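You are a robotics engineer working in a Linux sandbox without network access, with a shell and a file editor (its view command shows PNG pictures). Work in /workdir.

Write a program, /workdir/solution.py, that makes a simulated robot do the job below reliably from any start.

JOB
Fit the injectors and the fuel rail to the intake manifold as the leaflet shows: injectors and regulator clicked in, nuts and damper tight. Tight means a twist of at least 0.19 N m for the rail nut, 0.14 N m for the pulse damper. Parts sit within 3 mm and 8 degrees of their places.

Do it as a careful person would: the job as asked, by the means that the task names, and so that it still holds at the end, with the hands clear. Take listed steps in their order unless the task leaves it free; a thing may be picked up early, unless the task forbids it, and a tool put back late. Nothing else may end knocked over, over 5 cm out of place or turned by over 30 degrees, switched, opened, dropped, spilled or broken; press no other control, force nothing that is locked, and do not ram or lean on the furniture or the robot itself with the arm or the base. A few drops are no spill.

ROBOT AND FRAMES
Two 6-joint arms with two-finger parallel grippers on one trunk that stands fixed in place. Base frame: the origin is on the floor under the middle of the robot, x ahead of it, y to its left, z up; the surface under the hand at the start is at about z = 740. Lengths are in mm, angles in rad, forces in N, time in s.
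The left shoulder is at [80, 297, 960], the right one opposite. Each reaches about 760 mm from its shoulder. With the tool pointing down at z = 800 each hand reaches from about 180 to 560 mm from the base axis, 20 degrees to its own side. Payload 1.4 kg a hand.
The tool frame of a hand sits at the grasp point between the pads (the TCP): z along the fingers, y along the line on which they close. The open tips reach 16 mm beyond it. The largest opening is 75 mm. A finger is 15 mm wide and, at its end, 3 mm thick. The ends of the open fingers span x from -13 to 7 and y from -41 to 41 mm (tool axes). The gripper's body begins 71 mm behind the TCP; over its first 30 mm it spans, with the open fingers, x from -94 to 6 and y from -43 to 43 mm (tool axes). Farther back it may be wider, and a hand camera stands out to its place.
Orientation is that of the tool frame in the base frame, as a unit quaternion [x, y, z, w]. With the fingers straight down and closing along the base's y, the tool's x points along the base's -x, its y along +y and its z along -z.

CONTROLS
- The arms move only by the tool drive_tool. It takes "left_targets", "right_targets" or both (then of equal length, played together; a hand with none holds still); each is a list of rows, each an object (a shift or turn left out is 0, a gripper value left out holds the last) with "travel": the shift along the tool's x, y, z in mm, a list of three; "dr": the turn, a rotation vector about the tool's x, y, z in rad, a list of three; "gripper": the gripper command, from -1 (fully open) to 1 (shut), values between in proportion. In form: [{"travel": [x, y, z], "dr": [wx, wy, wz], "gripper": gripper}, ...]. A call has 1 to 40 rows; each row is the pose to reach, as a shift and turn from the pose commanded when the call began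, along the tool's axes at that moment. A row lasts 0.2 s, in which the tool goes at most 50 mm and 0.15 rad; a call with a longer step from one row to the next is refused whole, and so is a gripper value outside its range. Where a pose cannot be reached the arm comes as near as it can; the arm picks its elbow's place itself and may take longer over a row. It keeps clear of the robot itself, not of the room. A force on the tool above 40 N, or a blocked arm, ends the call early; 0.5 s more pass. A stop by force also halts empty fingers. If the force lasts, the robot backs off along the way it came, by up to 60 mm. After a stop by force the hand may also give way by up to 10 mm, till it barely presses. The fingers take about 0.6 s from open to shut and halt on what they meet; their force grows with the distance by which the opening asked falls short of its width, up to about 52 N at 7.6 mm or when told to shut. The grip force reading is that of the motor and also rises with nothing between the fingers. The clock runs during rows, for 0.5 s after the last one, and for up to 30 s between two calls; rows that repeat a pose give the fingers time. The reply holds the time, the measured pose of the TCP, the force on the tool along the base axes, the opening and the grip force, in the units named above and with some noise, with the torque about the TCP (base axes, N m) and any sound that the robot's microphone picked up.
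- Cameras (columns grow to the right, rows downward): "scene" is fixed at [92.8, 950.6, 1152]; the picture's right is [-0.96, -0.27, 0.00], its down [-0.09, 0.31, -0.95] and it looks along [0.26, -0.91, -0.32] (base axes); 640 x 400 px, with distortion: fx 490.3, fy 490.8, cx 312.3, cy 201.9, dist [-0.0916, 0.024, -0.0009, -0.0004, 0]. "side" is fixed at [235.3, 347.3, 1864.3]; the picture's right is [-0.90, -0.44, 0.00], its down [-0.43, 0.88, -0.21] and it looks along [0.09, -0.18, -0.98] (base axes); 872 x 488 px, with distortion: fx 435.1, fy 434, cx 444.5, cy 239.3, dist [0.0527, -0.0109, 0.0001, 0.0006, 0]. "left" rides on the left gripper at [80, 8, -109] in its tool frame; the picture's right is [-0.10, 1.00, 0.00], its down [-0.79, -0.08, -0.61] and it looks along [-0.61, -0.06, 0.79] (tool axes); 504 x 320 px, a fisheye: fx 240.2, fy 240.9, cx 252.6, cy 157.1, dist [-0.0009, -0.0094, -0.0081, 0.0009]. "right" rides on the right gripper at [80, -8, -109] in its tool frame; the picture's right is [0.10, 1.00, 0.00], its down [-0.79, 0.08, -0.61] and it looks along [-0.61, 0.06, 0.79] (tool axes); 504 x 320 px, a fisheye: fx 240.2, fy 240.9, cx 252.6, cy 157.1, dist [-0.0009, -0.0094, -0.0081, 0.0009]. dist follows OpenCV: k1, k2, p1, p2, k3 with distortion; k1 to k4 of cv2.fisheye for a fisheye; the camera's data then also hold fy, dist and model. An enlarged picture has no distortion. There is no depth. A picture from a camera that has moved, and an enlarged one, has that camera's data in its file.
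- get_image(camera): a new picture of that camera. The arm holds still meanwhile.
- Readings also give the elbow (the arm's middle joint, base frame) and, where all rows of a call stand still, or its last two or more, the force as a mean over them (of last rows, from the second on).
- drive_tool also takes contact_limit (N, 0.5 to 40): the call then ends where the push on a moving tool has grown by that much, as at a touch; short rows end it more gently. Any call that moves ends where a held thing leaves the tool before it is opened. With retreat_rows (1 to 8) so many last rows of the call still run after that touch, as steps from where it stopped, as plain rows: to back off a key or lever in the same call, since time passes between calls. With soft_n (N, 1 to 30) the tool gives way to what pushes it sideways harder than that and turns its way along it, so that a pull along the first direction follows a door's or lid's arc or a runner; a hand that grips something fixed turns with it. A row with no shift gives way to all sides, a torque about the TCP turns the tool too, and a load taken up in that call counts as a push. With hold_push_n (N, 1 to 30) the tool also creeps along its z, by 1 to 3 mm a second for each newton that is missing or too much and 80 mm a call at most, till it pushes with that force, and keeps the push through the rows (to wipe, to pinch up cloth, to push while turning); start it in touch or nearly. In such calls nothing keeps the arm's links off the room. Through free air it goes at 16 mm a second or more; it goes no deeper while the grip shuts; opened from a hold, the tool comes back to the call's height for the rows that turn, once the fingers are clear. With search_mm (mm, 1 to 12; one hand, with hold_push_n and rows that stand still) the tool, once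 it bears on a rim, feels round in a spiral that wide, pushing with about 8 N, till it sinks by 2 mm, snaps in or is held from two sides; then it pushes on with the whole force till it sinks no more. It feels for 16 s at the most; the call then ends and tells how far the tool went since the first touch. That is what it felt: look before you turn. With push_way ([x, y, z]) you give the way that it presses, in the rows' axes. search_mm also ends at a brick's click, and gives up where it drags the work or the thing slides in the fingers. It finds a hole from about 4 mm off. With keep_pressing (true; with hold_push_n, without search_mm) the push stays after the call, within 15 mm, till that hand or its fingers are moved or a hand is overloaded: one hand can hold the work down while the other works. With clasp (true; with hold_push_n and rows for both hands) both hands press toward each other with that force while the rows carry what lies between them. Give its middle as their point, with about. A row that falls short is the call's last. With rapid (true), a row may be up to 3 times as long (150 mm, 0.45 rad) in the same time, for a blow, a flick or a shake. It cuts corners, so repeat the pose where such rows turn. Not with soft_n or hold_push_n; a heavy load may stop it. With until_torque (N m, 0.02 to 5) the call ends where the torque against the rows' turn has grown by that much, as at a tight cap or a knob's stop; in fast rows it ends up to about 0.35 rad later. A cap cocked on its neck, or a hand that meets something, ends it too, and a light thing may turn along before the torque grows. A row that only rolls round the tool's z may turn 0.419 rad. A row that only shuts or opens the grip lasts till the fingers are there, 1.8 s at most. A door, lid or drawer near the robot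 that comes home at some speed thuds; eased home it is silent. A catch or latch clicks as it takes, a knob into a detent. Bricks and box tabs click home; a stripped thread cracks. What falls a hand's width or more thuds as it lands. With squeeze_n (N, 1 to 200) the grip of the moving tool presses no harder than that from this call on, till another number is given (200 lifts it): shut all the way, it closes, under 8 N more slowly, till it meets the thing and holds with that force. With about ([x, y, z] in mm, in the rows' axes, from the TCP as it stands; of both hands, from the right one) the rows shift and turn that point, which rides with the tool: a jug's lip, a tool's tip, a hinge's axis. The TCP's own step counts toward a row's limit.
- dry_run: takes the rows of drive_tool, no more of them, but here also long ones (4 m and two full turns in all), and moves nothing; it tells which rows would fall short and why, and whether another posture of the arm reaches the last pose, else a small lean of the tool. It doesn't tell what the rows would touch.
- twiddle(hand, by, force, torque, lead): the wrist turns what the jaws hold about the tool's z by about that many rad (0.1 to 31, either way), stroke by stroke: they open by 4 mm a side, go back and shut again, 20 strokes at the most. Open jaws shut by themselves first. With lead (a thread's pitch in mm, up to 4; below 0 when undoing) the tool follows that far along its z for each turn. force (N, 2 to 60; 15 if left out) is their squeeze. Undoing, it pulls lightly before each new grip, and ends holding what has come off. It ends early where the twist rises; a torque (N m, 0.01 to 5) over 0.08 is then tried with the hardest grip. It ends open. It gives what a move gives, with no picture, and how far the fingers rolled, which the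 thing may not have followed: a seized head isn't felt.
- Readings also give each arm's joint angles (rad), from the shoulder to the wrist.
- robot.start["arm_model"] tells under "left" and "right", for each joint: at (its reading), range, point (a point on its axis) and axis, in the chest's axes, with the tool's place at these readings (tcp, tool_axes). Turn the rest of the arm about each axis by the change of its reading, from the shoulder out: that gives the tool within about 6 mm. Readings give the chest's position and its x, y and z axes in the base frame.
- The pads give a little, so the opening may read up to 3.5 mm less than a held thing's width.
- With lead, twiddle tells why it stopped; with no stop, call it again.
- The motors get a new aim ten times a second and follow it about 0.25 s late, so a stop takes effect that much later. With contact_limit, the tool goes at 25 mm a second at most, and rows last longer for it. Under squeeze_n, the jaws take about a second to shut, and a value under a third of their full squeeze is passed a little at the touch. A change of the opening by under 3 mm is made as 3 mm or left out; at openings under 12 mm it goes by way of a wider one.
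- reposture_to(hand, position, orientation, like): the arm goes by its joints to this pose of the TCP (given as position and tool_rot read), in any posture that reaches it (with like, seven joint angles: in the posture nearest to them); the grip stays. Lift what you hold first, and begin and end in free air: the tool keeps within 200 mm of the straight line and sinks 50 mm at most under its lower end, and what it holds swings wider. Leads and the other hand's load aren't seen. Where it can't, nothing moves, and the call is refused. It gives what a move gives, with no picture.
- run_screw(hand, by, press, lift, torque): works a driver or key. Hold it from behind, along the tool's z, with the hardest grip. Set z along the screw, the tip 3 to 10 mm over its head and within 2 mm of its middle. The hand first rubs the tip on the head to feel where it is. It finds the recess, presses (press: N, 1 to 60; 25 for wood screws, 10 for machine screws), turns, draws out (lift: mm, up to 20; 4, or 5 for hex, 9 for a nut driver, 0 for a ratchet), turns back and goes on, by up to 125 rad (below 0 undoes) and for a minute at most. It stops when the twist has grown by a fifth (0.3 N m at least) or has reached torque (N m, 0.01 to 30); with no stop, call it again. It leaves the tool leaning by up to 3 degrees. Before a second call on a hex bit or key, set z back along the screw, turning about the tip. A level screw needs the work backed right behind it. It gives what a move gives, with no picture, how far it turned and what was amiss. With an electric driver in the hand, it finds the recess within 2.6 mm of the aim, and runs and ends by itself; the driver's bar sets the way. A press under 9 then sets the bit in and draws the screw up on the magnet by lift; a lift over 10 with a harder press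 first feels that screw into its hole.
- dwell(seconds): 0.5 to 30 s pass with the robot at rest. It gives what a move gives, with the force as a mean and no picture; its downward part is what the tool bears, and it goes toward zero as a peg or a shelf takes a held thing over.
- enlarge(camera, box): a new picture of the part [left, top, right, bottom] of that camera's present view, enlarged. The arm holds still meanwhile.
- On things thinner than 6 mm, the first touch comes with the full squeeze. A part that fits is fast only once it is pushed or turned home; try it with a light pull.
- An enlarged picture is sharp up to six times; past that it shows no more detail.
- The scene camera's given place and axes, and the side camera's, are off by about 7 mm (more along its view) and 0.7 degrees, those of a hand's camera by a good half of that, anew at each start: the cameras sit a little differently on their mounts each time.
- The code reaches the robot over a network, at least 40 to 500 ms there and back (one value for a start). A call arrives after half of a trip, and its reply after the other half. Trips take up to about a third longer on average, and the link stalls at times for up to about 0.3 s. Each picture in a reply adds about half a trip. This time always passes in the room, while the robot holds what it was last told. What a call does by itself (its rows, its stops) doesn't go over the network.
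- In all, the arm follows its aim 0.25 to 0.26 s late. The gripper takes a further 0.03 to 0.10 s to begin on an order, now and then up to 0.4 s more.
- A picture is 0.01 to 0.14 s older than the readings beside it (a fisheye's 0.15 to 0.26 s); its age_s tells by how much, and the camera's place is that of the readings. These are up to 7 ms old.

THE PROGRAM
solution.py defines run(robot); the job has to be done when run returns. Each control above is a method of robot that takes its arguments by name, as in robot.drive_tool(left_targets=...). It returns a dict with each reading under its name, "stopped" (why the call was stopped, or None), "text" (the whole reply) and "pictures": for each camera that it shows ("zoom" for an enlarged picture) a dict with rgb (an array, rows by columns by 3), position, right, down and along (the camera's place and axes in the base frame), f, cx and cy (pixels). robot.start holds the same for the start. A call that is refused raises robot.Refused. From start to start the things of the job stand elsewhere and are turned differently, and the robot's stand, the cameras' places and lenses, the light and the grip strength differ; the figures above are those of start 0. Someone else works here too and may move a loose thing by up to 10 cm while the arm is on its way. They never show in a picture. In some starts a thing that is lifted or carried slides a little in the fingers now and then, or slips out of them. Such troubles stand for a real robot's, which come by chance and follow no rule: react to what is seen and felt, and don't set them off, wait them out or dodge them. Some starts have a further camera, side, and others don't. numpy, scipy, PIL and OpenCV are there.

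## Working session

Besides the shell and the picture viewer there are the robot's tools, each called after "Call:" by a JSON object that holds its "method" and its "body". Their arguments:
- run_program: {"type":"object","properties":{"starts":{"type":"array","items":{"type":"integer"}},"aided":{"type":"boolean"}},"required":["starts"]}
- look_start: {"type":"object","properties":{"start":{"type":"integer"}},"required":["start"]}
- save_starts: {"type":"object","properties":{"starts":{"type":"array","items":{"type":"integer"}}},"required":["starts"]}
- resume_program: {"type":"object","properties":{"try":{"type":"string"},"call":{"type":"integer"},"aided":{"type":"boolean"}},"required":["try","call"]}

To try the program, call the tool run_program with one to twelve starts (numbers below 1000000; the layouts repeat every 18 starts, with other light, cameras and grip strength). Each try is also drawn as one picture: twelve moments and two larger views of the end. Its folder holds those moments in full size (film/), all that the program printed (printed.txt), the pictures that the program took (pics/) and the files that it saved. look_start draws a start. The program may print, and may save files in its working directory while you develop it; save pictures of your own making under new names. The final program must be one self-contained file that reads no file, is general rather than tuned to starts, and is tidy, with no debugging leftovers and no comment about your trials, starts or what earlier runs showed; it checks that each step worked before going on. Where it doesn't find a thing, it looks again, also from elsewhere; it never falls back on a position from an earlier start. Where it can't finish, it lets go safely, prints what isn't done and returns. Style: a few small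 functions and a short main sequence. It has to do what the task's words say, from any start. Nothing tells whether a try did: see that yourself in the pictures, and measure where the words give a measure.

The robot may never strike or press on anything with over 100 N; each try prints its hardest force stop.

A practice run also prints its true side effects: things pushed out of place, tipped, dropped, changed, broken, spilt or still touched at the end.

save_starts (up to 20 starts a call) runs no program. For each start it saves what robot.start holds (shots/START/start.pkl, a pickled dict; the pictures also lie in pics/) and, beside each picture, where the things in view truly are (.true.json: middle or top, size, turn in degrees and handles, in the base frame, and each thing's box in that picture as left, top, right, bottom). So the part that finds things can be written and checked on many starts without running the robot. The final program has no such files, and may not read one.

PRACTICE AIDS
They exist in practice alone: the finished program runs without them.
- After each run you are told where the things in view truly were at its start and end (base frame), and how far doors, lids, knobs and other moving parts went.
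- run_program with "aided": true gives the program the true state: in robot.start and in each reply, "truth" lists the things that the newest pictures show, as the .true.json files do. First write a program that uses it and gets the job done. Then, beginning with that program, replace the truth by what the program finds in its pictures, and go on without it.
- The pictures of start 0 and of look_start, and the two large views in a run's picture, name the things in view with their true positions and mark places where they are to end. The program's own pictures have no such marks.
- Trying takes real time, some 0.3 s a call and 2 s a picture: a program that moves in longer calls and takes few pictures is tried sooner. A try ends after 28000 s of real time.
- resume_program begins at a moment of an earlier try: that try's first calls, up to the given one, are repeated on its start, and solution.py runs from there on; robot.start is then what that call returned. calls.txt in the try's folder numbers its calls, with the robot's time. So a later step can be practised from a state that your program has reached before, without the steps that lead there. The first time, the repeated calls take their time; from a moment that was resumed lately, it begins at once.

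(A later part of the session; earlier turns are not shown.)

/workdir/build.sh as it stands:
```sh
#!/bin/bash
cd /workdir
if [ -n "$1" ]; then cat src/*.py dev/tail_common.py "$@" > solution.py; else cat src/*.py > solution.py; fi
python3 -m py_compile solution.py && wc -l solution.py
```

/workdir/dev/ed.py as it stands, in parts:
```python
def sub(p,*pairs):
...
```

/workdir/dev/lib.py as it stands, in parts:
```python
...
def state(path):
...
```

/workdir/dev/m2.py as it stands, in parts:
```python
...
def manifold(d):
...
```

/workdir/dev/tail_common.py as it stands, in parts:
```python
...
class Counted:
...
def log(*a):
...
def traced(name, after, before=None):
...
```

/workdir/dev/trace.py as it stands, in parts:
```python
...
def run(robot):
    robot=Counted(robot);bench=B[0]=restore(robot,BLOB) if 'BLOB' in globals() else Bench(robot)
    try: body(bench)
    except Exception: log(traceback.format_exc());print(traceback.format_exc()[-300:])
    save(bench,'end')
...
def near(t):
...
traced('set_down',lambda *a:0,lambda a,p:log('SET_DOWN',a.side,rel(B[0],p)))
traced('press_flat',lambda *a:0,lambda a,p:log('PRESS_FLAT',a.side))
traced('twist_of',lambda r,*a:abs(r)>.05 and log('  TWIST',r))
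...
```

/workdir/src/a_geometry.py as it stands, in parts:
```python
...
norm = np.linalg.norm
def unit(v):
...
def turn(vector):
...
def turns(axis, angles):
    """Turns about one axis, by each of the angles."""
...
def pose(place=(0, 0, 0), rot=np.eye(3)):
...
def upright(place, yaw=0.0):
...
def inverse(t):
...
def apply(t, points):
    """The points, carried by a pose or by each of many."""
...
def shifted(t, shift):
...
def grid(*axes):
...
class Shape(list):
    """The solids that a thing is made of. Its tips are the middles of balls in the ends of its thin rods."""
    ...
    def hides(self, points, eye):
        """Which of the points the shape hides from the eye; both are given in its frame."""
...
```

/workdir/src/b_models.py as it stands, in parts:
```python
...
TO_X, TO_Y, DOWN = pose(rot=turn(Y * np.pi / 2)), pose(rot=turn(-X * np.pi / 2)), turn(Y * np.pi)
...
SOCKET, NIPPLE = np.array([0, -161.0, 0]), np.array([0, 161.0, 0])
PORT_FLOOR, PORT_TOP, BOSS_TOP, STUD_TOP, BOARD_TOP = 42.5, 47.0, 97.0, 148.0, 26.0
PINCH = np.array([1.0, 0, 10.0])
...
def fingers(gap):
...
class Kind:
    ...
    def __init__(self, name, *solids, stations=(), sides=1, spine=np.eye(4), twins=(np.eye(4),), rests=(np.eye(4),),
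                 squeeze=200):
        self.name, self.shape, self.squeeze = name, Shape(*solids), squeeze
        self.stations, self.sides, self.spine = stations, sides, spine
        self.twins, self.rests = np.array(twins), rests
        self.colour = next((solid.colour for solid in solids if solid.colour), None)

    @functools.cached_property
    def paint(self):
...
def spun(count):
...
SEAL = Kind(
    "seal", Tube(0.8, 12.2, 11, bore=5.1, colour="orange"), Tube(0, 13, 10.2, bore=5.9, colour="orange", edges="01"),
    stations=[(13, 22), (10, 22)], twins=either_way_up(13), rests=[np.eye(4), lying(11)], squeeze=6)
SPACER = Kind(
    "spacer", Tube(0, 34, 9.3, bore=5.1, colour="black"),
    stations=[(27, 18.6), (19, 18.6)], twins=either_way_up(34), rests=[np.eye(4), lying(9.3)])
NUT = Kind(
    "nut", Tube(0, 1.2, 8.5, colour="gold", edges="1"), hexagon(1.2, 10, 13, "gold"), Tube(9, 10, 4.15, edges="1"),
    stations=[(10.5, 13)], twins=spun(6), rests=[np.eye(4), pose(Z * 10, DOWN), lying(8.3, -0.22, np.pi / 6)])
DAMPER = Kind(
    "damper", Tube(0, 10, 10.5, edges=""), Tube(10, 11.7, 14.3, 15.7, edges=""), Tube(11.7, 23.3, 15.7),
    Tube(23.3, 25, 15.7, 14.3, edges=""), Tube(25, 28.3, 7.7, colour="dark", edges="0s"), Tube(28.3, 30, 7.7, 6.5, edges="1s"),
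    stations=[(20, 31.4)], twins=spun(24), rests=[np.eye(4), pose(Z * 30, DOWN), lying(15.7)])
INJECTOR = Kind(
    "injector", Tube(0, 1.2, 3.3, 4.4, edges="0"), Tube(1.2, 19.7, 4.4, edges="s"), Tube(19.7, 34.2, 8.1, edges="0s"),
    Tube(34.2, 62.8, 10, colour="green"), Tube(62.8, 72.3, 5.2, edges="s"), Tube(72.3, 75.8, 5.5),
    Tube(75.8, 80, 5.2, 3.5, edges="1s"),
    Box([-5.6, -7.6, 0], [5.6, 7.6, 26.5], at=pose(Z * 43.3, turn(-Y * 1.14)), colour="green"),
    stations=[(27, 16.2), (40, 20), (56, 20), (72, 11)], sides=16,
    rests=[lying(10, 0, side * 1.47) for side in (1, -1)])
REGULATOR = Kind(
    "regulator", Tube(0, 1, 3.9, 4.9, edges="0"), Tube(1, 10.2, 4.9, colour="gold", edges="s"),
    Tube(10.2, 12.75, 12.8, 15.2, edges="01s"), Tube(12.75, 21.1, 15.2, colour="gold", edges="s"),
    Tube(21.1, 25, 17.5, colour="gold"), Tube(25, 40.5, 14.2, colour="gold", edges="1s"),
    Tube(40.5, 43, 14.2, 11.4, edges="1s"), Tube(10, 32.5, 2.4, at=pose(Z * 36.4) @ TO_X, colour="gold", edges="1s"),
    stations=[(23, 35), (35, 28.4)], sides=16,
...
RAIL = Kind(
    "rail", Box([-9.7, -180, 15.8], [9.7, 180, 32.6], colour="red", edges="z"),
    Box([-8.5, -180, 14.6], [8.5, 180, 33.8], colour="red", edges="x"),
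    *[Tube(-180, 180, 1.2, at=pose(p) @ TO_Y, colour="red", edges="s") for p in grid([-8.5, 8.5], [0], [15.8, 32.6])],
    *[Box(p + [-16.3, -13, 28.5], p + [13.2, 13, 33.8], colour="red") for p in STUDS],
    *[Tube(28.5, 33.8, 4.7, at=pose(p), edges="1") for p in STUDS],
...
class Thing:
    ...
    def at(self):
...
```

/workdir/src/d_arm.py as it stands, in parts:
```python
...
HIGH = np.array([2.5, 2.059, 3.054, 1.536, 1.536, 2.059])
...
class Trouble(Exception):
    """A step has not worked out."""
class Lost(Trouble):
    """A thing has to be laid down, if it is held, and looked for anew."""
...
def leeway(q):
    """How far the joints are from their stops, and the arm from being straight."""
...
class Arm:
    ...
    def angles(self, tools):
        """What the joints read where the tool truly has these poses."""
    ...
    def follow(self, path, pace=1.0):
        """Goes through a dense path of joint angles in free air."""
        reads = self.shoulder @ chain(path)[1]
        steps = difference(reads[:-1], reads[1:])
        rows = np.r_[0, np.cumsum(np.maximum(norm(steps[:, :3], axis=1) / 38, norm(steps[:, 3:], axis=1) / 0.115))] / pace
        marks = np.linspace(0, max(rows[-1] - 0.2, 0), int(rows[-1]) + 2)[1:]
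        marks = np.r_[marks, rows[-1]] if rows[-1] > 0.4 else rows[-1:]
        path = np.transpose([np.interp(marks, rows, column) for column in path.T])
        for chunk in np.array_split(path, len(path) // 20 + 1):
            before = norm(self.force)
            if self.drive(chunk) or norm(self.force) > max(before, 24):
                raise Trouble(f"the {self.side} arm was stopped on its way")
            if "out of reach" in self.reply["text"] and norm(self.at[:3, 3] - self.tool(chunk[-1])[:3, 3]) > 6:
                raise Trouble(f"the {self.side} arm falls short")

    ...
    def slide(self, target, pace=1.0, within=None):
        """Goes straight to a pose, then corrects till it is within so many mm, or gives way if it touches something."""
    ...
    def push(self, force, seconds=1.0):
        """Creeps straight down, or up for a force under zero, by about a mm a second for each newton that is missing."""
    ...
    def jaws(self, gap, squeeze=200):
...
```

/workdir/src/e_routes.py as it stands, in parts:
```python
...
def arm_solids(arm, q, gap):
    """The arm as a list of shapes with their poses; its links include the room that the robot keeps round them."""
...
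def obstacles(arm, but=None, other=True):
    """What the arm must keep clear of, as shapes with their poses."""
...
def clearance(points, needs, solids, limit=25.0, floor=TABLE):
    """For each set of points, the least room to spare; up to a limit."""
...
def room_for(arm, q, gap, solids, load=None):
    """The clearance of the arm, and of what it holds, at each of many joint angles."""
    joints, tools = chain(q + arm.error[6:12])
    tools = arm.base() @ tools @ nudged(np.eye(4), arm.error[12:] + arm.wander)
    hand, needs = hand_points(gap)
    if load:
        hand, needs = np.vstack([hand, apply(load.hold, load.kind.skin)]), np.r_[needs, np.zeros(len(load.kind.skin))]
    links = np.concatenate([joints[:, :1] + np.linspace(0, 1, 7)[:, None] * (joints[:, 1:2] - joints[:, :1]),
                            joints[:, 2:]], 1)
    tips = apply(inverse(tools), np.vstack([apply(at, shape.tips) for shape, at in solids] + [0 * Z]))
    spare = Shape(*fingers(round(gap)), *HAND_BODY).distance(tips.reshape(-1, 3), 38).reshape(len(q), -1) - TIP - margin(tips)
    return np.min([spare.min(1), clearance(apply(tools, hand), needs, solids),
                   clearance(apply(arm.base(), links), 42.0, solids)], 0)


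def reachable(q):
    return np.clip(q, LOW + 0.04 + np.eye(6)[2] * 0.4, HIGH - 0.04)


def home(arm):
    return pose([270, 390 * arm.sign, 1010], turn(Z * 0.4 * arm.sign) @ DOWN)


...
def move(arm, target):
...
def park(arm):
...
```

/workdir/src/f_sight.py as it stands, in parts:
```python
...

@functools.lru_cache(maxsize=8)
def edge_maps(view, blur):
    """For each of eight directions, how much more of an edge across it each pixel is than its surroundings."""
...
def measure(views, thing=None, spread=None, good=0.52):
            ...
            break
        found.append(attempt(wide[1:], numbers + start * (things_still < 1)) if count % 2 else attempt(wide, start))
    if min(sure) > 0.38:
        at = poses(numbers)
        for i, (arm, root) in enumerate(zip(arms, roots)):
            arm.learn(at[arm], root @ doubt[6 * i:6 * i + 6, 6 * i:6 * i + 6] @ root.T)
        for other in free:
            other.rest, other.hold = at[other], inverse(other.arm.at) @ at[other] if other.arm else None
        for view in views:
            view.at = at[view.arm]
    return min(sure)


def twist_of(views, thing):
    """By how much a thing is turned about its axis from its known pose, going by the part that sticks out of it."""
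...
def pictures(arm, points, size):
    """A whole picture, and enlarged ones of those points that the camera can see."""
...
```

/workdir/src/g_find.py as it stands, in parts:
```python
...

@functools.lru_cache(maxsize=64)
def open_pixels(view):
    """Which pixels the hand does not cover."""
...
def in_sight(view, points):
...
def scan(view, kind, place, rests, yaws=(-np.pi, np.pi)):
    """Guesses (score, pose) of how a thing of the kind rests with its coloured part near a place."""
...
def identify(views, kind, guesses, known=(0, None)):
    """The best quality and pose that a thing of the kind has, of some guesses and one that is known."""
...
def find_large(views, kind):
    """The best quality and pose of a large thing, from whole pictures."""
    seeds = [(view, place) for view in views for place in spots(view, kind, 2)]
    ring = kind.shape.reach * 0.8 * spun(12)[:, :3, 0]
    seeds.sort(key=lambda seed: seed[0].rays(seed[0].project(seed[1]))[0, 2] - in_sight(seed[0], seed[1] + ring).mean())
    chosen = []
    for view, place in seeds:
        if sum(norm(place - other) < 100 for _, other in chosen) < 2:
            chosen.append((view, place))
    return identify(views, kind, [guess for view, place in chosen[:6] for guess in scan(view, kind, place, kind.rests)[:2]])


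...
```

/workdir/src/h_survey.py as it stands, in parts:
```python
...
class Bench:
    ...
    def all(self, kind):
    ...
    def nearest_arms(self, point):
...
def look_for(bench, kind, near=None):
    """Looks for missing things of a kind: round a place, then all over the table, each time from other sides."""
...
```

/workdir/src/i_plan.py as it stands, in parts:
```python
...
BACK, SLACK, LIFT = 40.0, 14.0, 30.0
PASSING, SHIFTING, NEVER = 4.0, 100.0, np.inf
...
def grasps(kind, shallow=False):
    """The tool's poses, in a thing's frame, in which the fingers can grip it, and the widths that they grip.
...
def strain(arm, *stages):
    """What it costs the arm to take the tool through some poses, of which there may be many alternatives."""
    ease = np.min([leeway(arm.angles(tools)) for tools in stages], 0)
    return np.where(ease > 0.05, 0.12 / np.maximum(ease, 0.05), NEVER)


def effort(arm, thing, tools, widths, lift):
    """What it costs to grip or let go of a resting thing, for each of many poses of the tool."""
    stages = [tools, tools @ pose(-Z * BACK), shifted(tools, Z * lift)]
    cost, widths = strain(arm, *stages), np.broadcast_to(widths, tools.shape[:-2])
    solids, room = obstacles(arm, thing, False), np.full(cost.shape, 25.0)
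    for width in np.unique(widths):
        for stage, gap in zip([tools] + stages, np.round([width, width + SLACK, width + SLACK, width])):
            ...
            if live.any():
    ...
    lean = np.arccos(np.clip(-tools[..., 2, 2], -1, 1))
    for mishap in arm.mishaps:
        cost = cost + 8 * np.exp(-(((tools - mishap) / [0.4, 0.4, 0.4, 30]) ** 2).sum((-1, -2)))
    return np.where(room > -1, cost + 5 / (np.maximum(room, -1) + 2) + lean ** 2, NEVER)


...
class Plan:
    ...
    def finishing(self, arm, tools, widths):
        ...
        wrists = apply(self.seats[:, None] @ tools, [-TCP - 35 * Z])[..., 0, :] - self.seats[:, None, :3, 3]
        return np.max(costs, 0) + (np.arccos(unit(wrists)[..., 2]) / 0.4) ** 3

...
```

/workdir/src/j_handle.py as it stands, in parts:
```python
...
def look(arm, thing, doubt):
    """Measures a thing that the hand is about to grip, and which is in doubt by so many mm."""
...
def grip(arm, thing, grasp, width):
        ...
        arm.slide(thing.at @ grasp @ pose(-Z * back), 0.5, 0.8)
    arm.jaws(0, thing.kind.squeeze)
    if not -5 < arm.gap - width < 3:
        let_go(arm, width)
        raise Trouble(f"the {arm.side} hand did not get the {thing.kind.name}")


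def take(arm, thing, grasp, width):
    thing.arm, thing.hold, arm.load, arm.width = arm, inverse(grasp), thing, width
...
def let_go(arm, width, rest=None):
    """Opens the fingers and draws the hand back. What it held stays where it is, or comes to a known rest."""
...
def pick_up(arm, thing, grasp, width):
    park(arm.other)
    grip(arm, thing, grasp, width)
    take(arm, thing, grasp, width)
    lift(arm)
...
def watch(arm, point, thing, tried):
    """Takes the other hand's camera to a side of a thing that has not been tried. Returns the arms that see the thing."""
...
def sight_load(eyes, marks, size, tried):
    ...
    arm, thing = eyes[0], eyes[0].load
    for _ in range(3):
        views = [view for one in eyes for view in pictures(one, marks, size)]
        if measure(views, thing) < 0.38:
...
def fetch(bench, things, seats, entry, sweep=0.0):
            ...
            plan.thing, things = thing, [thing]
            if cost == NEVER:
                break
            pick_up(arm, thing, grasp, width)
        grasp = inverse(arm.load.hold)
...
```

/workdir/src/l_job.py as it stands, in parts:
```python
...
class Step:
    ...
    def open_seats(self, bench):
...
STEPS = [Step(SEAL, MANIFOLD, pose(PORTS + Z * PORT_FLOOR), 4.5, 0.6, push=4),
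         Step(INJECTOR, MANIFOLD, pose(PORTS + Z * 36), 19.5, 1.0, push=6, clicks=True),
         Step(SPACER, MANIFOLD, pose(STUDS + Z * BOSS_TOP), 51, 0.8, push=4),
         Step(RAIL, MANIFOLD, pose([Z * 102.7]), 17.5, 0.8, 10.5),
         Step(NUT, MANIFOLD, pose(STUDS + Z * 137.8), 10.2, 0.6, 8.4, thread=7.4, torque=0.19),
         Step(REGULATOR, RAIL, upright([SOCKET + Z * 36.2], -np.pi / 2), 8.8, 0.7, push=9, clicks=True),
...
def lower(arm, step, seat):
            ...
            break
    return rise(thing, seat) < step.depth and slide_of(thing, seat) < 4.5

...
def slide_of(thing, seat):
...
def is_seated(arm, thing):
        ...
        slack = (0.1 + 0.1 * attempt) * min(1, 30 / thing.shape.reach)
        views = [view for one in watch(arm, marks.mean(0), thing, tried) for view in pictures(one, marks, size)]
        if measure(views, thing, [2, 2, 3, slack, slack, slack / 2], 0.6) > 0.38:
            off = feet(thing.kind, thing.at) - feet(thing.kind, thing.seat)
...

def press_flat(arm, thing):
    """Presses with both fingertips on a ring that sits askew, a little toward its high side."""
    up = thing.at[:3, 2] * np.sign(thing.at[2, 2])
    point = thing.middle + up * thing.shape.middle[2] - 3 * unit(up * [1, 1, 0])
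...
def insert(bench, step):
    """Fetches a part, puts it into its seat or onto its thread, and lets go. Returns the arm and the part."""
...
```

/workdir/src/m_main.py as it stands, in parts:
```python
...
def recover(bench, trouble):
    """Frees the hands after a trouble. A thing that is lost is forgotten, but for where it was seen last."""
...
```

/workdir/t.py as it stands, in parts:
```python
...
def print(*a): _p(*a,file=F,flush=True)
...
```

```bash
cd /workdir; awk '/^\[ 793/,/^\[ 900/' runs/043_start28/log.txt | sed -E 's/ x\[.*//; s/ <pick_up.*//' | cut -c1-150 | head -40; R=runs/043_start28/ov; python3 mont.py /tmp/m.png 4 0.75 $(ls $R/*look* | awk -F/ '{n=substr($NF,1,4)+0; if(n>793&&n<900)print}' | head -6) runs/043_start20/ov/0683_look.jpg runs/043_start20/ov/0690_look.jpg
```

```text
[ 793   674]   measure 0.61 0.9s r[0.1 1.4 0.2] l[-0.6  0.3  0.6] [ -0.4 -44.6  36.6] z[-0.    0.02  1.  ]
[ 793   674]   seated True true [516.0, -144.0, 816.0] -89.0 0
[ 793   674] FITTED injector 1088s cpu 127s mem 640M
[ 795   679] grip left injector h27 t2.40 [136.2 440.6  10.5] z[ 0.97 -0.24 -0.01]
[ 799   681]   look left injector 0.38 moved [0. 0. 0.] [136.2 440.6  10.5] z[ 0.97 -0.24 -0.01]
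[ 799   681] TROUBLE the injector is not where it was  <look <grip
[ 803   683] recovered None
[ 803   683] LOOK_FOR injector [700.16 321.64 749.45]
[ 813   690] inspect injector [715. 319. 751.] 0.60 [136.6 438.2  13.5] z[ 0.97 -0.24 -0.01]
[ 813   692] grip left injector h27 t2.40 [136.6 438.2  13.5] z[ 0.97 -0.24 -0.01]
[ 817   694]   look left injector 0.37 moved [-2.  -0.4 -0.5] [135.5 439.3  15.9] z[ 0.95 -0.28 -0.12]
[ 824   697]   look left injector 0.39 moved [ 1.2  1.2 -0.9] [136.9 440.7  15.4] z[ 0.95 -0.28 -0.13]
[ 825   697] TROUBLE the left arm falls short  <follow <follow_ <slide <grip
[ 829   698] recovered None
[ 829   700] grip left injector h27 t2.40 [136.9 440.7  15.4] z[ 0.95 -0.28 -0.13]
[ 833   704]   look left injector 0.28 moved [0. 0. 0.] [136.9 440.7  15.4] z[ 0.95 -0.28 -0.13]
[ 833   704] TROUBLE the injector is not where it was  <look <grip
[ 837   706] recovered None
[ 837   706] LOOK_FOR injector [699.72 319.94 750.99]
[ 847   722] inspect injector [715. 320. 751.] 0.60 [136.9 438.   13.3] z[ 0.97 -0.24 -0.01]
[ 847   726] grip left injector h27 t2.40 [136.9 438.   13.3] z[ 0.97 -0.24 -0.01]
[ 851   733]   look left injector 0.38 moved [0. 0. 0.] [136.9 438.   13.3] z[ 0.97 -0.24 -0.01]
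[ 851   733] TROUBLE the injector is not where it was  <look <grip
[ 855   736] recovered None
[ 855   736] LOOK_FOR injector [700.83 318.98 752.31]
[ 865   776] inspect injector [714. 319. 751.] 0.61 [136.8 438.   13.2] z[ 0.97 -0.24 -0.01]
[ 865   786] grip left injector h27 t2.40 [136.8 438.   13.2] z[ 0.97 -0.24 -0.01]
[ 869   793]   look left injector 0.38 moved [0. 0. 0.] [136.8 438.   13.2] z[ 0.97 -0.24 -0.01]
[ 869   793] TROUBLE the injector is not where it was  <look <grip
[ 873   795] recovered None
[ 873   795] LOOK_FOR injector [700.72 318.92 752.23]
[ 883   872] inspect injector [715. 319. 751.] 0.62 [136.9 438.3  13.6] z[ 0.97 -0.24 -0.01]
[ 883   877] grip left injector h27 t2.40 [136.9 438.3  13.6] z[ 0.97 -0.24 -0.01]
[ 887   886]   look left injector 0.37 moved [-1.9 -0.7 -0.9] [135.8 438.9  15.5] z[ 0.95 -0.27 -0.12]
[ 893   899]   look left injector 0.40 moved [2.1 2.1 0.5] [137.9 441.1  15.8] z[ 0.95 -0.28 -0.11]
[ 898   907]     FORCE l F [-1.6  5.9 12.6] gap 30.3 [158.3 432.9  16.6]
[ 899   910]     gripped l F [-5.2  0.4  8.3] gap 15.5 [158.9 427.9  13.2]
[ 902   923]   hold left 0.29 [-2.1 -6.3  6.1 -7.3  2.4 10.1] gap 15.5
[ 905  1104]   hold left 0.47 [-0.1  0.1  0.3  0.3  0.2  0.3] gap 15.5
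[ 905  1104] grip right injector h72 t0.30 [-92.4 150.  266.9] z[-0.3 -0.9  0.3]
```

View /tmp/m.png

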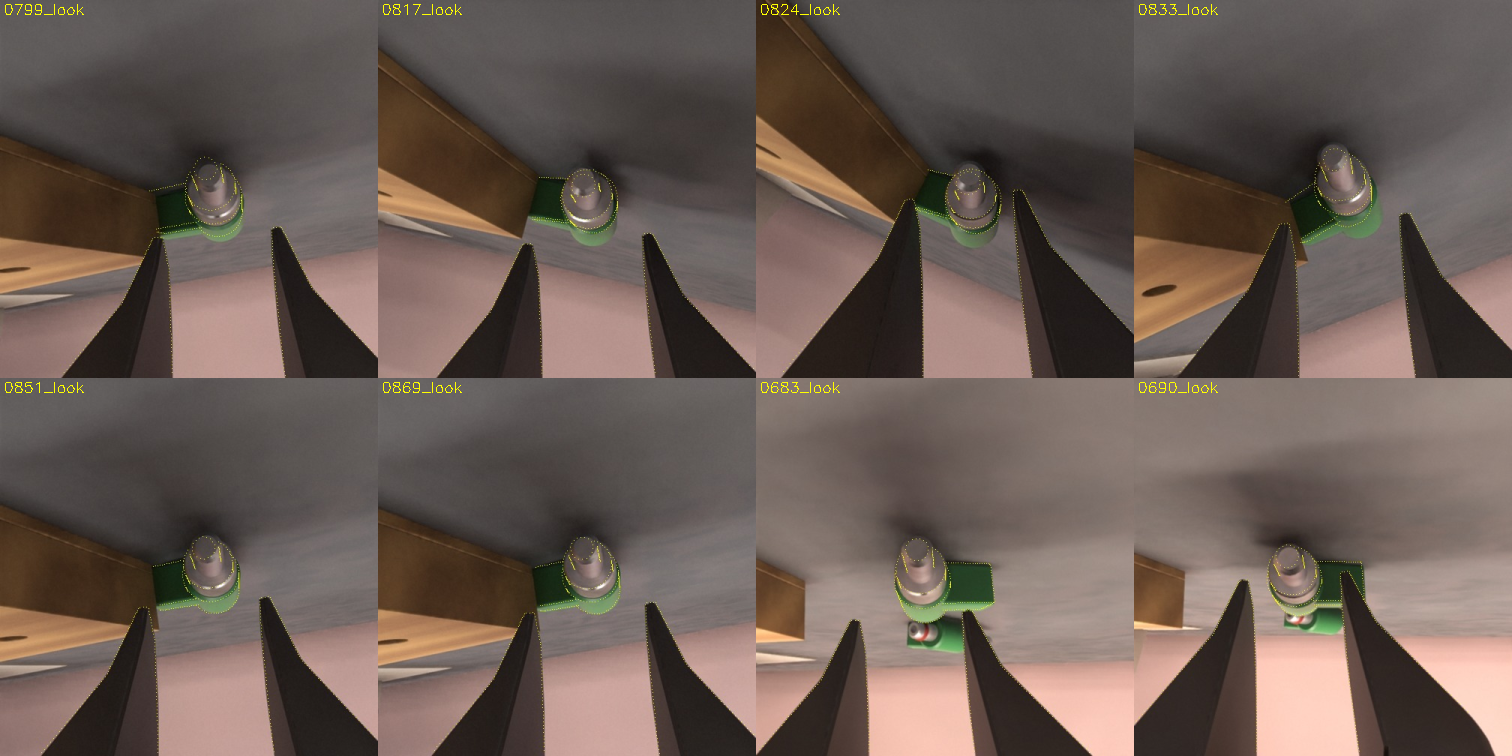

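```bash
cd /workdir; awk '/^\[19[6-9]/,/^\[200/' runs/043_start26/log.txt | sed -E 's/ x\[.*//' | cut -c1-150 | head -20; cat > /tmp/a.py <<'E'
import sys;sys.path.insert(0,'dev')
from lib import *
import lib
for pat in ('runs/043_start26/st/1980_trouble.pkl','runs/043_start26/st/1986_trouble.pkl','runs/043_start21/st/1295_trouble.pkl','runs/043_start22/st/1361_trouble.pkl','runs/043_start28/st/0825_trouble.pkl'):
  b=state(pat);print(pat)
  for a in b.arms: print('  ',a.side,a.q.round(2),leeway(a.q).round(2),a.at[:3,3].round(),a.at[:3,2].round(2), 'room to other',room_for(a,a.q[None],a.gap,arm_solids(a.other,a.other.q,a.other.gap)).round())
E
OMP_NUM_THREADS=1 python3 /tmp/a.py
```

```text
[1961  3547]   measure 0.66 1.1s r[-0.1  1.3 -0.1] l[ 0.2 -0.2  0.4] hold[ 0.1 -0.3  0.  -0.6 -0.1  0. ] [ -1.  161.4 154. ] z[0.02 0.   1.  ]
[1969  3555]   measure 0.66 1.4s r[ 0.9 -0.9  0.1] l[0.2 0.  0. ] hold[-0.2  0.  -0.  -0.2  0.2 -0. ] [  0.6 160.7 153.9] z[ 0. -0.  1.]
[1971  3559]     push4  r F [ 0.  -0.1  7. ] gap 30.0 load [  0.8 160.  142.5] z[ 0.   -0.01  1.  ]
[1972  3562]     swing 1.05 False [  2.  159.2 162.3] Mz 0.06 gap 30.0 z 141.4 true [476.0, 60.0, 900.0] -36.0 0
[1973  3565]     push-3  r F [-1.  -2.3 -6. ] gap 30.0 load [ -0.  160.  144.3] z[ 0.   -0.01  1.  ]
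[1973  3565]   thread True true [476.0, 60.0, 900.0] -36.0 0
[1977  3569]   strokes left 0.66 ('t0.15', array([-5.5 , -8.64]))
[1977  3569]   strokes right 0.09 ('t0.60', array([-4.97, -6.02]))
[1980  3571] TROUBLE the left arm falls short  <follow <follow_ <move <screw_down <fit_part <carry_out <work
[1984  3573] recovered None
[1984  3573]   strokes left 0.66 ('t0.15', array([-5.5 , -8.64]))
[1984  3573]   strokes right 0.09 ('t0.60', array([-4.97, -6.02]))
[1986  3574] TROUBLE the left arm falls short  <follow <follow_ <move <screw_down <fit_part <carry_out <work
[1990  3576] recovered None
[1990  3576]   strokes left 0.66 ('t0.15', array([-5.5 , -8.64]))
[1990  3576]   strokes right 0.09 ('t0.60', array([-4.97, -6.02]))
[1995  3580]   measure 0.70 0.5s l[ 0.9  1.2 -0.2] [  0.2 160.3 144.9] z[-0. -0.  1.]
[1998  3589]     swing 3.14 False [ -2.2 160.  165.7] Mz 0.08 gap 30.0 z 145.4 true [476.0, 60.0, 899.0] 146.0 0
[2003  3600]     swing 3.14 False [ -0.2 161.8 165.3] Mz 0.06 gap 30.0 z 144.8 true [476.0, 60.0, 898.0] -33.0 0
runs/043_start26/st/1980_trouble.pkl
   left [-0.19  0.65  0.87  1.52 -0.05 -0.8 ] 0.01 [461. 203. 998.] [ 0.11  0.07 -0.99] room to other [25.]
   right [-0.38  0.02  1.67  1.46  0.05  0.03] 0.08 [ 270. -391. 1014.] [-0.   -0.01 -1.  ] room to other [25.]
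runs/043_start26/st/1986_trouble.pkl
   left [-0.46  0.89  0.66  1.53 -0.09 -1.19] 0.01 [469.  74. 945.] [ 0.11  0.09 -0.99] room to other [25.]
   right [-0.38  0.02  1.67  1.46  0.05  0.03] 0.08 [ 270. -391. 1014.] [-0.   -0.01 -1.  ] room to other [25.]
runs/043_start21/st/1295_trouble.pkl
   left [ 0.4   0.02  1.69  1.5  -0.02  0.07] 0.03 [ 271.  391. 1010.] [ 0. -0. -1.] room to other [25.]
   right [0.59 0.95 0.66 1.54 0.1  1.73] -0.01 [464. -11. 916.] [ 0.06 -0.13 -0.99] room to other [25.]
runs/043_start22/st/1361_trouble.pkl
   left [-0.11  0.79  0.77  1.5   0.67  1.13] 0.04 [493. 174. 982.] [-0.03 -0.65 -0.76] room to other [25.]
   right [ 0.37  0.79  0.89  1.34 -0.51 -1.11] 0.19 [464. -79. 943.] [-0.01  0.52 -0.85] room to other [25.]
runs/043_start28/st/0825_trouble.pkl
   left [0.24 1.49 0.38 0.74 0.66 0.07] -0.01 [674. 342. 770.] [ 0.54 -0.5  -0.68] room to other [8.]
   right [-0.42 -0.04  1.74  1.38  0.01  0.  ] 0.15 [ 271. -390. 1009.] [ 0.  0. -1.] room to other [25.]
```

```bash
cd /workdir; cat dev/ed.py; cat > /tmp/e.py <<'E'
import sys;sys.path.insert(0,'dev')
from ed import *
sub('src/b_models.py',("(56, 20), (72, 11)]","(56, 20), (74, 11)]"),
('''        self.colour = next((solid.colour for solid in solids if solid.colour), None)
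''','''        self.colour = next((solid.colour for solid in solids if solid.colour), None)
        self.unpainted = [Shape(solid) for solid in solids if not solid.colour]
'''))
sub('src/g_find.py',("@functools.lru_cache(maxsize=64)\ndef open_pixels","@functools.lru_cache(maxsize=16)\ndef open_pixels"),
("@functools.lru_cache(maxsize=64)\ndef coloured","@functools.lru_cache(maxsize=8)\ndef coloured"),
('''    for view in views:
        seen = in_sight(view, points)
        for other in view.arm.things:
            if other is not thing:
                seen &= ~other.shape.hides(*[apply(inverse(other.at), p) for p in (points, view.at[:3, 3])])
''','''    for view in views:
        seen, others = in_sight(view, points), [(other.shape, other.at) for other in view.arm.things if other is not thing]
        for shape, place in others + [(shape, at) for shape in thing.kind.unpainted]:
            seen &= ~shape.hides(*[apply(inverse(place), p) for p in (points, view.at[:3, 3])])
'''),
('''    return identify(views, kind, [guess for view, place in chosen[:6] for guess in scan(view, kind, place, kind.rests)[:2]])
''','''    guesses = [guess for view, place in chosen[:6] for guess in scan(view, kind, place, kind.rests)[:2]]
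    return identify(views, kind, guesses + [(0, shifted(views[0].arm.things[0].at, Z * (RAIL_SEAT + 5)))] * (kind is RAIL))
'''))
sub('src/b_models.py',("PORT_FLOOR, PORT_TOP, BOSS_TOP, STUD_TOP, BOARD_TOP = 42.5, 47.0, 97.0, 148.0, 26.0","PORT_FLOOR, PORT_TOP, BOSS_TOP, RAIL_SEAT, STUD_TOP, BOARD_TOP = 42.5, 47.0, 97.0, 102.7, 148.0, 26.0"))
sub('src/f_sight.py',("@functools.lru_cache(maxsize=8)\ndef edge_maps","@functools.lru_cache(maxsize=3)\ndef edge_maps"))
sub('src/e_routes.py',('''    """The clearance of the arm, and of what it holds, at each of many joint angles."""
''','''    """The clearance of the arm, and of what it holds, at each of many joint angles."""
    if len(q) > 400:
        return np.concatenate([room_for(arm, part, gap, solids, load) for part in np.array_split(q, len(q) // 200)])
'''),("LOW + 0.04 + np.eye(6)[2] * 0.4, HIGH - 0.04","LOW + 0.08 + np.eye(6)[2] * 0.36, HIGH - 0.08"),
("turn(Z * 0.4 * arm.sign) @ DOWN)","turn(Z * 0.4 * arm.sign) @ DOWN @ turn(-Y * 0.1))"))
sub('src/d_arm.py',("[:3, 3]) > 6:\n                raise Trouble(f\"the {self.side} arm falls short","[:3, 3]) > 15:\n                raise Trouble(f\"the {self.side} arm falls short"))
sub('src/l_job.py',("pose([Z * 102.7])","pose([Z * RAIL_SEAT])"),("slide_of(thing, seat) < 4.5","slide_of(thing, seat) < 9"),
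('''        views = [view for one in watch(arm, marks.mean(0), thing, tried) for view in pictures(one, marks, size)]
''','''        eyes = watch(arm.other if attempt == 1 else arm, marks.mean(0), thing, tried)
        views = [view for one in eyes for view in pictures(one, marks, size)]
'''),
('''def press_flat(arm, thing):
    """Presses with both fingertips on a ring that sits askew, a little toward its high side."""
''','''def press_flat(arm, thing, over):
    """From a pose over it, presses with both fingertips on a ring that sits askew, a little toward its high side."""
    park(arm.other)
    move(arm, over)
'''),
('''    for _ in range(3):
        thing.fitted = is_seated''','''    over = arm.at
    for _ in range(3):
        thing.fitted = is_seated'''),
('''        park(arm.other)
        press_flat(arm, thing)
''','''        press_flat(arm, thing, over)
'''))
sub('src/i_plan.py',('''    return np.where(ease > 0.05, 0.12 / np.maximum(ease, 0.05), NEVER)
''','''    cost = np.where(ease > 0.05, 0.12 / np.maximum(ease, 0.05), NEVER)
    for mishap in arm.mishaps:
        cost += 8 * np.exp(-(((stages[0] - mishap) / [0.4, 0.4, 0.4, 50]) ** 2).sum((-1, -2)))
    return cost
'''),('''    for mishap in arm.mishaps:
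        cost = cost + 8 * np.exp(-(((tools - mishap) / [0.4, 0.4, 0.4, 30]) ** 2).sum((-1, -2)))
''',''),
('''"""What it costs the arm to take the tool through some poses, of which there may be many alternatives."""''',
 '''"""What it costs the arm to take the tool through some poses, or many alternatives; more near where it had a mishap."""'''),
("/ 0.4) ** 3","/ 0.36) ** 3"))
sub('src/j_handle.py',('''    arm.jaws(0, thing.kind.squeeze)
    if not -5 < arm.gap - width < 3:
        let_go(arm, width)
        raise''','''    arm.jaws(0, thing.kind.squeeze)
    if arm.gap > width + 3:
        arm.jaws(width + SLACK)
        arm.slide(arm.at @ pose(-Z * 3))
        arm.jaws(0, thing.kind.squeeze)
    if not -5 < arm.gap - width < 3:
        raise'''))
E
python3 /tmp/e.py; sed -i "s/traced('press_flat',lambda \*a:0,lambda a,p:/traced('press_flat',lambda *a:0,lambda a,p,o:/" dev/trace.py
cat >> src/j_handle.py <<'E'
E
grep -n "def fetch" -A3 src/j_handle.py
```

```text
def sub(p,*pairs):
    p='/workdir/'+p;s=open(p).read()
    for a,b in pairs:
        assert a in s,(p,a)
        s=s.replace(a,b)
    open(p,'w').write(s)
def func(p,name,new):
    import re
    p='/workdir/'+p;s=open(p).read()
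    m=re.search(r'^( *)(def|class) '+name+r'\b.*\n(?:(?:\1 +.*)?\n)*',s,re.M);assert m,name
    tail=len(m.group(0))-len(m.group(0).rstrip('\n'))
    open(p,'w').write(s[:m.start()]+(new.strip('\n')+'\n'*tail if new.strip() else '')+s[m.end():])
167:def fetch(bench, things, seats, entry, sweep=0.0):
168-    """Gets one of the things, first those that lie by the seats, into a hand that can fit it. Returns that arm and seat."""
169-    plan = Plan(bench, things[0], seats, entry + 20, sweep)
170-    for _ in range(7):
```

```bash
cd /workdir; grep -n "unpainted\|RAIL_SEAT\|(74, 11)\|mishap\|def press_flat\|< 9$\|> 15:" src/*.py | cut -c1-150; OMP_NUM_THREADS=1 python3 -c "
import sys;sys.path.insert(0,'dev')
from lib import *
print('loads', [len(grasps(k)[0]) for k in (INJECTOR,REGULATOR,SEAL,NUT,DAMPER,SPACER,RAIL)])"
```

```text
src/b_models.py:10:PORT_FLOOR, PORT_TOP, BOSS_TOP, RAIL_SEAT, STUD_TOP, BOARD_TOP = 42.5, 47.0, 97.0, 102.7, 148.0, 26.0
src/b_models.py:45:        self.unpainted = [Shape(solid) for solid in solids if not solid.colour]
src/b_models.py:110:    stations=[(27, 16.2), (40, 20), (56, 20), (74, 11)], sides=16,
src/d_arm.py:62:        self.other, self.load, self.grey, self.mishaps = None, None, np.zeros(3), []
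src/d_arm.py:143:            if "out of reach" in self.reply["text"] and norm(self.at[:3, 3] - self.tool(chunk[-1])[:3, 3]) > 15:
src/g_find.py:131:        for shape, place in others + [(shape, at) for shape in thing.kind.unpainted]:
src/g_find.py:158:    return identify(views, kind, guesses + [(0, shifted(views[0].arm.things[0].at, Z * (RAIL_SEAT + 5)))] * (kind is RAIL))
src/i_plan.py:33:    """What it costs the arm to take the tool through some poses, or many alternatives; more near where it had a mishap."""
src/i_plan.py:36:    for mishap in arm.mishaps:
src/i_plan.py:37:        cost += 8 * np.exp(-(((stages[0] - mishap) / [0.4, 0.4, 0.4, 50]) ** 2).sum((-1, -2)))
src/l_job.py:27:         Step(RAIL, MANIFOLD, pose([Z * RAIL_SEAT]), 17.5, 0.8, 10.5),
src/l_job.py:69:    return rise(thing, seat) < step.depth and slide_of(thing, seat) < 9
src/l_job.py:79:    return thing.at[2, 3] - height < 9
src/l_job.py:112:def press_flat(arm, thing, over):
src/m_main.py:32:            arm.mishaps.append(arm.at)
loads [559, 390, 22, 11, 11, 22, 99]
```

```bash
cd /workdir; cat >> src/i_plan.py <<'E'


def contacts(thing):
    """Where a fingertip may start to shift a lying thing, and which way: from behind, or on top to drag it lengthwise."""
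    points, middle, spine = apply(thing.at, thing.kind.skin), thing.middle, thing.at @ thing.kind.spine
    for way, share in itertools.product(spun(16)[:, :3, 0], (0.3, 0.6)):
        start = middle + way * (((points - middle) @ way).min() - 9)
        yield np.r_[start[:2], points[:, 2].min() + share * np.ptp(points[:, 2])], way, False
    for (height, width), sign in itertools.product(thing.kind.stations, (1, -1)):
        yield apply(spine, Z * height) + Z * width / 2, sign * unit(spine[:3, 2] * [1, 1, 0]), True


def fingertip_poses(arm, point):
    """Poses in which the lowest corner of the shut fingers is at a point."""
    yaw, tilt, roll = grid(np.arange(-0.9, 1, 0.3), np.arange(0, 1.4, 0.12), np.arange(-1.8, 2, 0.3)).T
    rots = turns(Z, yaw + np.arctan2(*(point - arm.shoulder[:3, 3])[1::-1])) @ DOWN @ turns(-Y, tilt) @ turns(Z, roll)
    corners = apply(pose(rot=rots), grid([-5, 7], [-1.5, 1.5], [15.5]))
    return pose(point - corners[np.arange(len(rots)), corners[..., 2].argmin(1)], rots)


def best_shove(bench, thing):
    """The cheapest shove to where a thing can be gripped: its cost, the arm, the tool's pose, the shift, and if it drags."""
    arm, best = bench.nearest_arms(thing.middle)[0], (NEVER, None, None, None, None)
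    (tools, widths), skin = grasps(thing.kind), apply(thing.at, thing.kind.skin)
    for (start, way, drags), length in itertools.product(contacts(thing), (60, 110)):
        shifts, hands = np.linspace(0, length, 6)[:, None] * way, fingertip_poses(arm, start)
        cost = strain(arm, hands, shifted(hands, Z * LIFT), shifted(hands, shifts[-1])) + length / 100 + 2 * drags
        if clearance(skin + shifts[1:, None], 0.0, obstacles(arm, thing, False), floor=-np.inf).min() < -2:
            continue
        for shift, but in [(Z * LIFT, None), (Z * 3 * drags, None)] + [(shift, thing) for shift in shifts]:
            if (live := cost < best[0]).any():
                room = room_for(arm, arm.angles(shifted(hands[live], shift)), 0, obstacles(arm, but, False))
                cost[live] += np.where(room > -1, 1 / (np.maximum(room, -1) + 2), NEVER)
        if cost.min() < best[0]:
            after = shifted(thing.at, shifts[-1]) @ thing.kind.twins[:, None] @ tools
            cost += min(effort(arm, thing, after, widths, LIFT).min(), SHIFTING)
            best = min(best, (cost.min(), arm, hands[cost.argmin()], shifts[-1], drags), key=lambda way: way[0])
    return best
E
cat > /tmp/a.py <<'E'
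import sys;sys.path.insert(0,'dev')
from lib import *
import lib,time
for pat,k in (('runs/043_start28/st/1797_trouble.pkl',REGULATOR),('runs/043_start28/st/*survey*',REGULATOR),('runs/043_start20/st/2317_trouble.pkl',INJECTOR),('runs/043_start20/st/*survey*',INJECTOR)):
  b=state(pat);t=max(b.all(k),key=lambda t:t.middle[0]);t0=time.time()
  c,arm,T,sh,dr=best_shove(b,t)
  print(t.middle.round(),f'{time.time()-t0:.1f}s',c)
  if arm: print('  ',arm.side,sh.round(),dr,'z',T[:3,2].round(2),'y',T[:3,1].round(2),apply(T,PINCH).round(),arm.angles(T).round(2),leeway(arm.angles(T)))
E
OMP_NUM_THREADS=1 python3 /tmp/a.py
```

```text
[ 699. -214.  757.] 5.9s 6.239984544672789
   right [  -0. -110.    0.] False z [ 0.46 -0.06 -0.89] y [ 0.89 -0.04  0.46] [ 697. -190.  766.] [0.14 1.23 0.8  0.61 0.12 1.77] 0.2064711796212207
[ 696. -214.  757.] 5.1s 103.47843726020763
   right [ -0. -60.   0.] False z [ 0.46 -0.06 -0.89] y [ 0.89 -0.04  0.46] [ 694. -190.  767.] [0.15 1.21 0.84 0.58 0.13 1.77] 0.22511712008013313
[802. 449. 753.] 0.8s 104.74079916617309
   left [-55. -23.  -0.] True z [ 0.82 -0.08 -0.57] y [0.57 0.31 0.76] [765. 439. 765.] [0.19 1.42 0.7  0.1  0.23 1.34] 0.1545784246095781
[805. 445. 754.] 0.6s 104.48344966108769
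   left [-56. -23.  -0.] True z [ 0.74 -0.08 -0.67] y [0.67 0.   0.74] [767. 435. 765.] [0.18 1.45 0.6  0.3  0.2  1.66] 0.10344224386057814
```

```bash
cd /workdir; cat > /tmp/e.py <<'E'
import sys;sys.path.insert(0,'dev')
from ed import *
sub('src/i_plan.py',('''            after = shifted(thing.at, shifts[-1]) @ thing.kind.twins[:, None] @ tools
            cost += min(effort(arm, thing, after, widths, LIFT).min(), SHIFTING)
''','''            after = shifted(thing.at, shifts[-1])
            cost += min(effort(arm, thing, after @ thing.kind.twins[:, None] @ tools, widths, LIFT).min(),
                        norm(after[:3, 3] - arm.shoulder[:3, 3]) / 10)
'''))
sub('src/j_handle.py',('''def fetch(bench''','''def shove(bench, thing):
    """Shifts a thing that cannot be gripped where it lies, with the shut fingers."""
    cost, arm, tool, shift, drags = best_shove(bench, thing)
    if cost == NEVER:
        raise Lost(thing, "is out of reach")
    local = inverse(thing.at) @ tool
    park(arm.other)
    arm.jaws(0)
    move(arm, shifted(tool, Z * LIFT))
    with contextlib.suppress(Lost):
        look(arm, thing, 4)
    arm.slide(shifted(thing.at @ local, Z * 3 * drags), 0.5, 1.5)
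    if drags:
        arm.push(3, 2)
    arm.slide(shifted(arm.at, shift), 0.2)
    thing.rest = shifted(thing.rest, shift)
    arm.slide(shifted(arm.at, Z * (LIFT + 20)), 0.5)
    raise Lost(thing, "has been shifted")


def fetch(bench'''),('''            if cost == NEVER:
                break
            pick_up''','''            if cost == NEVER:
                shove(bench, thing)
            pick_up'''))
E
python3 /tmp/e.py; cat >> dev/trace.py <<'E'
traced('best_shove',lambda r,b,t:log('SHOVE',t.middle,r[0],r[3],r[4]))
E
cat > dev/t_shove.py <<'E'
def body(b):
    K=INJECTOR if b.manifold.at[0,3]>560 else REGULATOR
    seats=STEPS[1].open_seats(b) if K is INJECTOR else b.manifold.at@upright([SOCKET+Z*139],-np.pi/2)
    tr=None
    for _ in range(5):
        try:
            if tr: recover(b,tr);look_for(b,K,b.last_seen.pop(K,None)) if isinstance(tr,Lost) else 0
            t=max(b.all(K),key=lambda t:t.middle[0]);log('AT',t.middle,near(t))
            arm,seat=fetch(b,[t],seats,20);log('FETCHED',arm.side);break
        except Trouble as e: tr=e
E
cat res.sh; ls runs/043_start20/st/*survey* runs/043_start28/st/*survey*; ./res.sh 'runs/043_start20/st/*survey*' dev/t_shove.py
```

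```text
#!/bin/bash
# res.sh state.pkl tail...
cd /workdir; f=$(ls $1 | tail -1); shift
python3 -c "import base64,sys;print('BLOB=base64.b64decode(%r)'%base64.b64encode(open('$f','rb').read()))" > /tmp/blob.py
./build.sh /tmp/blob.py dev/trace.py "$@"; echo $f
runs/043_start20/st/0128_survey.pkl
runs/043_start28/st/0132_survey.pkl
2367 solution.py
runs/043_start20/st/0128_survey.pkl
```

```bash
cd /workdir; cat > res2.sh <<'E'
#!/bin/bash
# res2.sh tail state1 state2 ...   (several states, told apart by the robot's time)
cd /workdir; tail=$1; shift
python3 - "$@" > /tmp/blob.py <<'P'
import base64,sys,glob,os
print('BLOBS={')
for g in sys.argv[1:]:
    f=sorted(glob.glob(g))[-1];n=int(os.path.basename(f)[:4]);run=f.split('/st/')[0]
    t=[float(l.split()[1]) for l in open(run+'/calls.txt') if l.split()[0]==str(n)][0]
    print(f'{t}:{base64.b64encode(open(f,"rb").read())!r},');print(run,n,t,file=sys.stderr)
print('}')
P
./build.sh /tmp/blob.py dev/trace.py $tail
E
chmod +x res2.sh; python3 - <<'E'
import sys;sys.path.insert(0,'dev')
from ed import *
sub('dev/trace.py',("    robot=Counted(robot);bench","    if 'BLOBS' in globals(): globals()['BLOB']=base64.b64decode(BLOBS[min(BLOBS,key=lambda t:abs(t-robot.start['time_s']))])\n    robot=Counted(robot);bench"))
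E
./res2.sh dev/t_shove.py 'runs/043_start20/st/*survey*' 'runs/043_start28/st/*survey*'
```

```text
2371 solution.pyruns/043_start20 128 207.8
runs/043_start28 132 227.4
```

Call:
{"method": "resume_program", "body": {"try": "runs/043_start20", "call": 128, "aided": true}}

```text
start 20: the program ran to its end; ended at 373 s after 100 calls; force stops 0; side effects: none; picture: runs/044_start20/film.png
truly, at the start (base frame, mm): injector seal middle [490.0, 398.0, 772.0], turned -90.0 degrees; injector seal middle [514.0, 366.0, 772.0], turned -90.0 degrees; injector seal middle [490.0, 334.0, 772.0], turned -90.0 degrees; injector seal middle [514.0, 302.0, 772.0], turned -90.0 degrees; rail spacer middle [492.0, -224.0, 783.0], turned -90.0 degrees; rail spacer middle [492.0, -274.0, 783.0], turned -90.0 degrees; fuel rail middle [451.0, 80.0, 777.0], turned -95.0 degrees; fuel injector middle [666.0, 481.0, 749.0], turned 76.0 degrees; fuel injector middle [802.0, 445.0, 749.0], turned -67.0 degrees; fuel injector middle [528.0, 233.0, 760.0], turned 72.0 degrees; fuel injector middle [427.0, 424.0, 749.0], turned -8.0 degrees; rail nut middle [552.0, -224.0, 771.0], turned -90.0 degrees; rail nut middle [552.0, -274.0, 771.0], turned -90.0 degrees; pressure regulator middle [413.0, -177.0, 758.0], turned -179.0 degrees; pulse damper middle [522.0, -317.0, 781.0], turned -90.0 degrees; fittings board middle [567.0, -269.0, 753.0], turned -90.0 degrees
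truly, at the end (base frame, mm): injector seal middle [466.0, 385.0, 772.0], turned -93.0 degrees; injector seal middle [488.0, 353.0, 772.0], turned -93.0 degrees; injector seal middle [463.0, 322.0, 772.0], turned -93.0 degrees; injector seal middle [486.0, 289.0, 772.0], turned -93.0 degrees; rail spacer middle [492.0, -224.0, 783.0], turned -90.0 degrees; rail spacer middle [492.0, -274.0, 783.0], turned -90.0 degrees; fuel rail middle [451.0, 80.0, 777.0], turned -95.0 degrees; fuel injector middle [666.0, 481.0, 749.0], turned 76.0 degrees; fuel injector middle [807.0, 440.0, 749.0], turned -32.0 degrees; fuel injector middle [528.0, 233.0, 760.0], turned 72.0 degrees; fuel injector middle [427.0, 424.0, 749.0], turned -8.0 degrees; rail nut middle [552.0, -224.0, 771.0], turned -90.0 degrees; rail nut middle [552.0, -274.0, 771.0], turned -90.0 degrees; pressure regulator middle [413.0, -177.0, 758.0], turned -179.0 degrees; pulse damper middle [522.0, -317.0, 781.0], turned -90.0 degrees; injector rack middle [549.0, 335.0, 753.0], turned -92.0 degrees
```

Call:
{"method": "resume_program", "body": {"try": "runs/043_start28", "call": 132, "aided": true}}

```text
start 28: the program ran to its end; ended at 437 s after 115 calls; force stops 1, the hardest at 40 N; side effects: fr regulator is still touched; picture: runs/045_start28/film.png
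truly, at the start (base frame, mm): injector seal middle [513.0, 275.0, 772.0], turned -86.0 degrees; injector seal middle [539.0, 244.0, 772.0], turned -86.0 degrees; injector seal middle [518.0, 211.0, 772.0], turned -86.0 degrees; injector seal middle [544.0, 181.0, 772.0], turned -86.0 degrees; rail spacer middle [439.0, -435.0, 783.0], turned -61.0 degrees; rail spacer middle [464.0, -479.0, 783.0], turned -61.0 degrees; fuel rail middle [435.0, -101.0, 777.0], turned -83.0 degrees; fuel injector middle [698.0, 321.0, 749.0], turned 76.0 degrees; fuel injector middle [399.0, 218.0, 749.0], turned 37.0 degrees; fuel injector middle [403.0, 359.0, 749.0], turned 46.0 degrees; fuel injector middle [710.0, 118.0, 749.0], turned 63.0 degrees; rail nut middle [492.0, -406.0, 771.0], turned -61.0 degrees; rail nut middle [516.0, -450.0, 771.0], turned -61.0 degrees; pressure regulator middle [692.0, -214.0, 758.0], turned 75.0 degrees; pulse damper middle [511.0, -502.0, 781.0], turned -61.0 degrees; number three inlet cap middle [483.0, 460.0, 762.0], turned -90.0 degrees
truly, at the end (base frame, mm): injector seal middle [513.0, 275.0, 772.0], turned -86.0 degrees; injector seal middle [539.0, 244.0, 772.0], turned -86.0 degrees; injector seal middle [518.0, 211.0, 772.0], turned -86.0 degrees; injector seal middle [544.0, 181.0, 772.0], turned -86.0 degrees; rail spacer middle [439.0, -435.0, 783.0], turned -61.0 degrees; rail spacer middle [464.0, -479.0, 783.0], turned -61.0 degrees; fuel rail middle [435.0, -101.0, 777.0], turned -83.0 degrees; fuel injector middle [698.0, 321.0, 749.0], turned 76.0 degrees; fuel injector middle [399.0, 218.0, 749.0], turned 37.0 degrees; fuel injector middle [403.0, 359.0, 749.0], turned 46.0 degrees; fuel injector middle [710.0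, 118.0, 749.0], turned 63.0 degrees; rail nut middle [492.0, -406.0, 771.0], turned -61.0 degrees; rail nut middle [516.0, -450.0, 771.0], turned -61.0 degrees; pressure regulator middle [306.0, -5.0, 982.0], turned 106.0 degrees; pulse damper middle [511.0, -502.0, 781.0], turned -61.0 degrees; rail rest middle [421.0, -102.0, 754.0], turned -83.0 degrees
```

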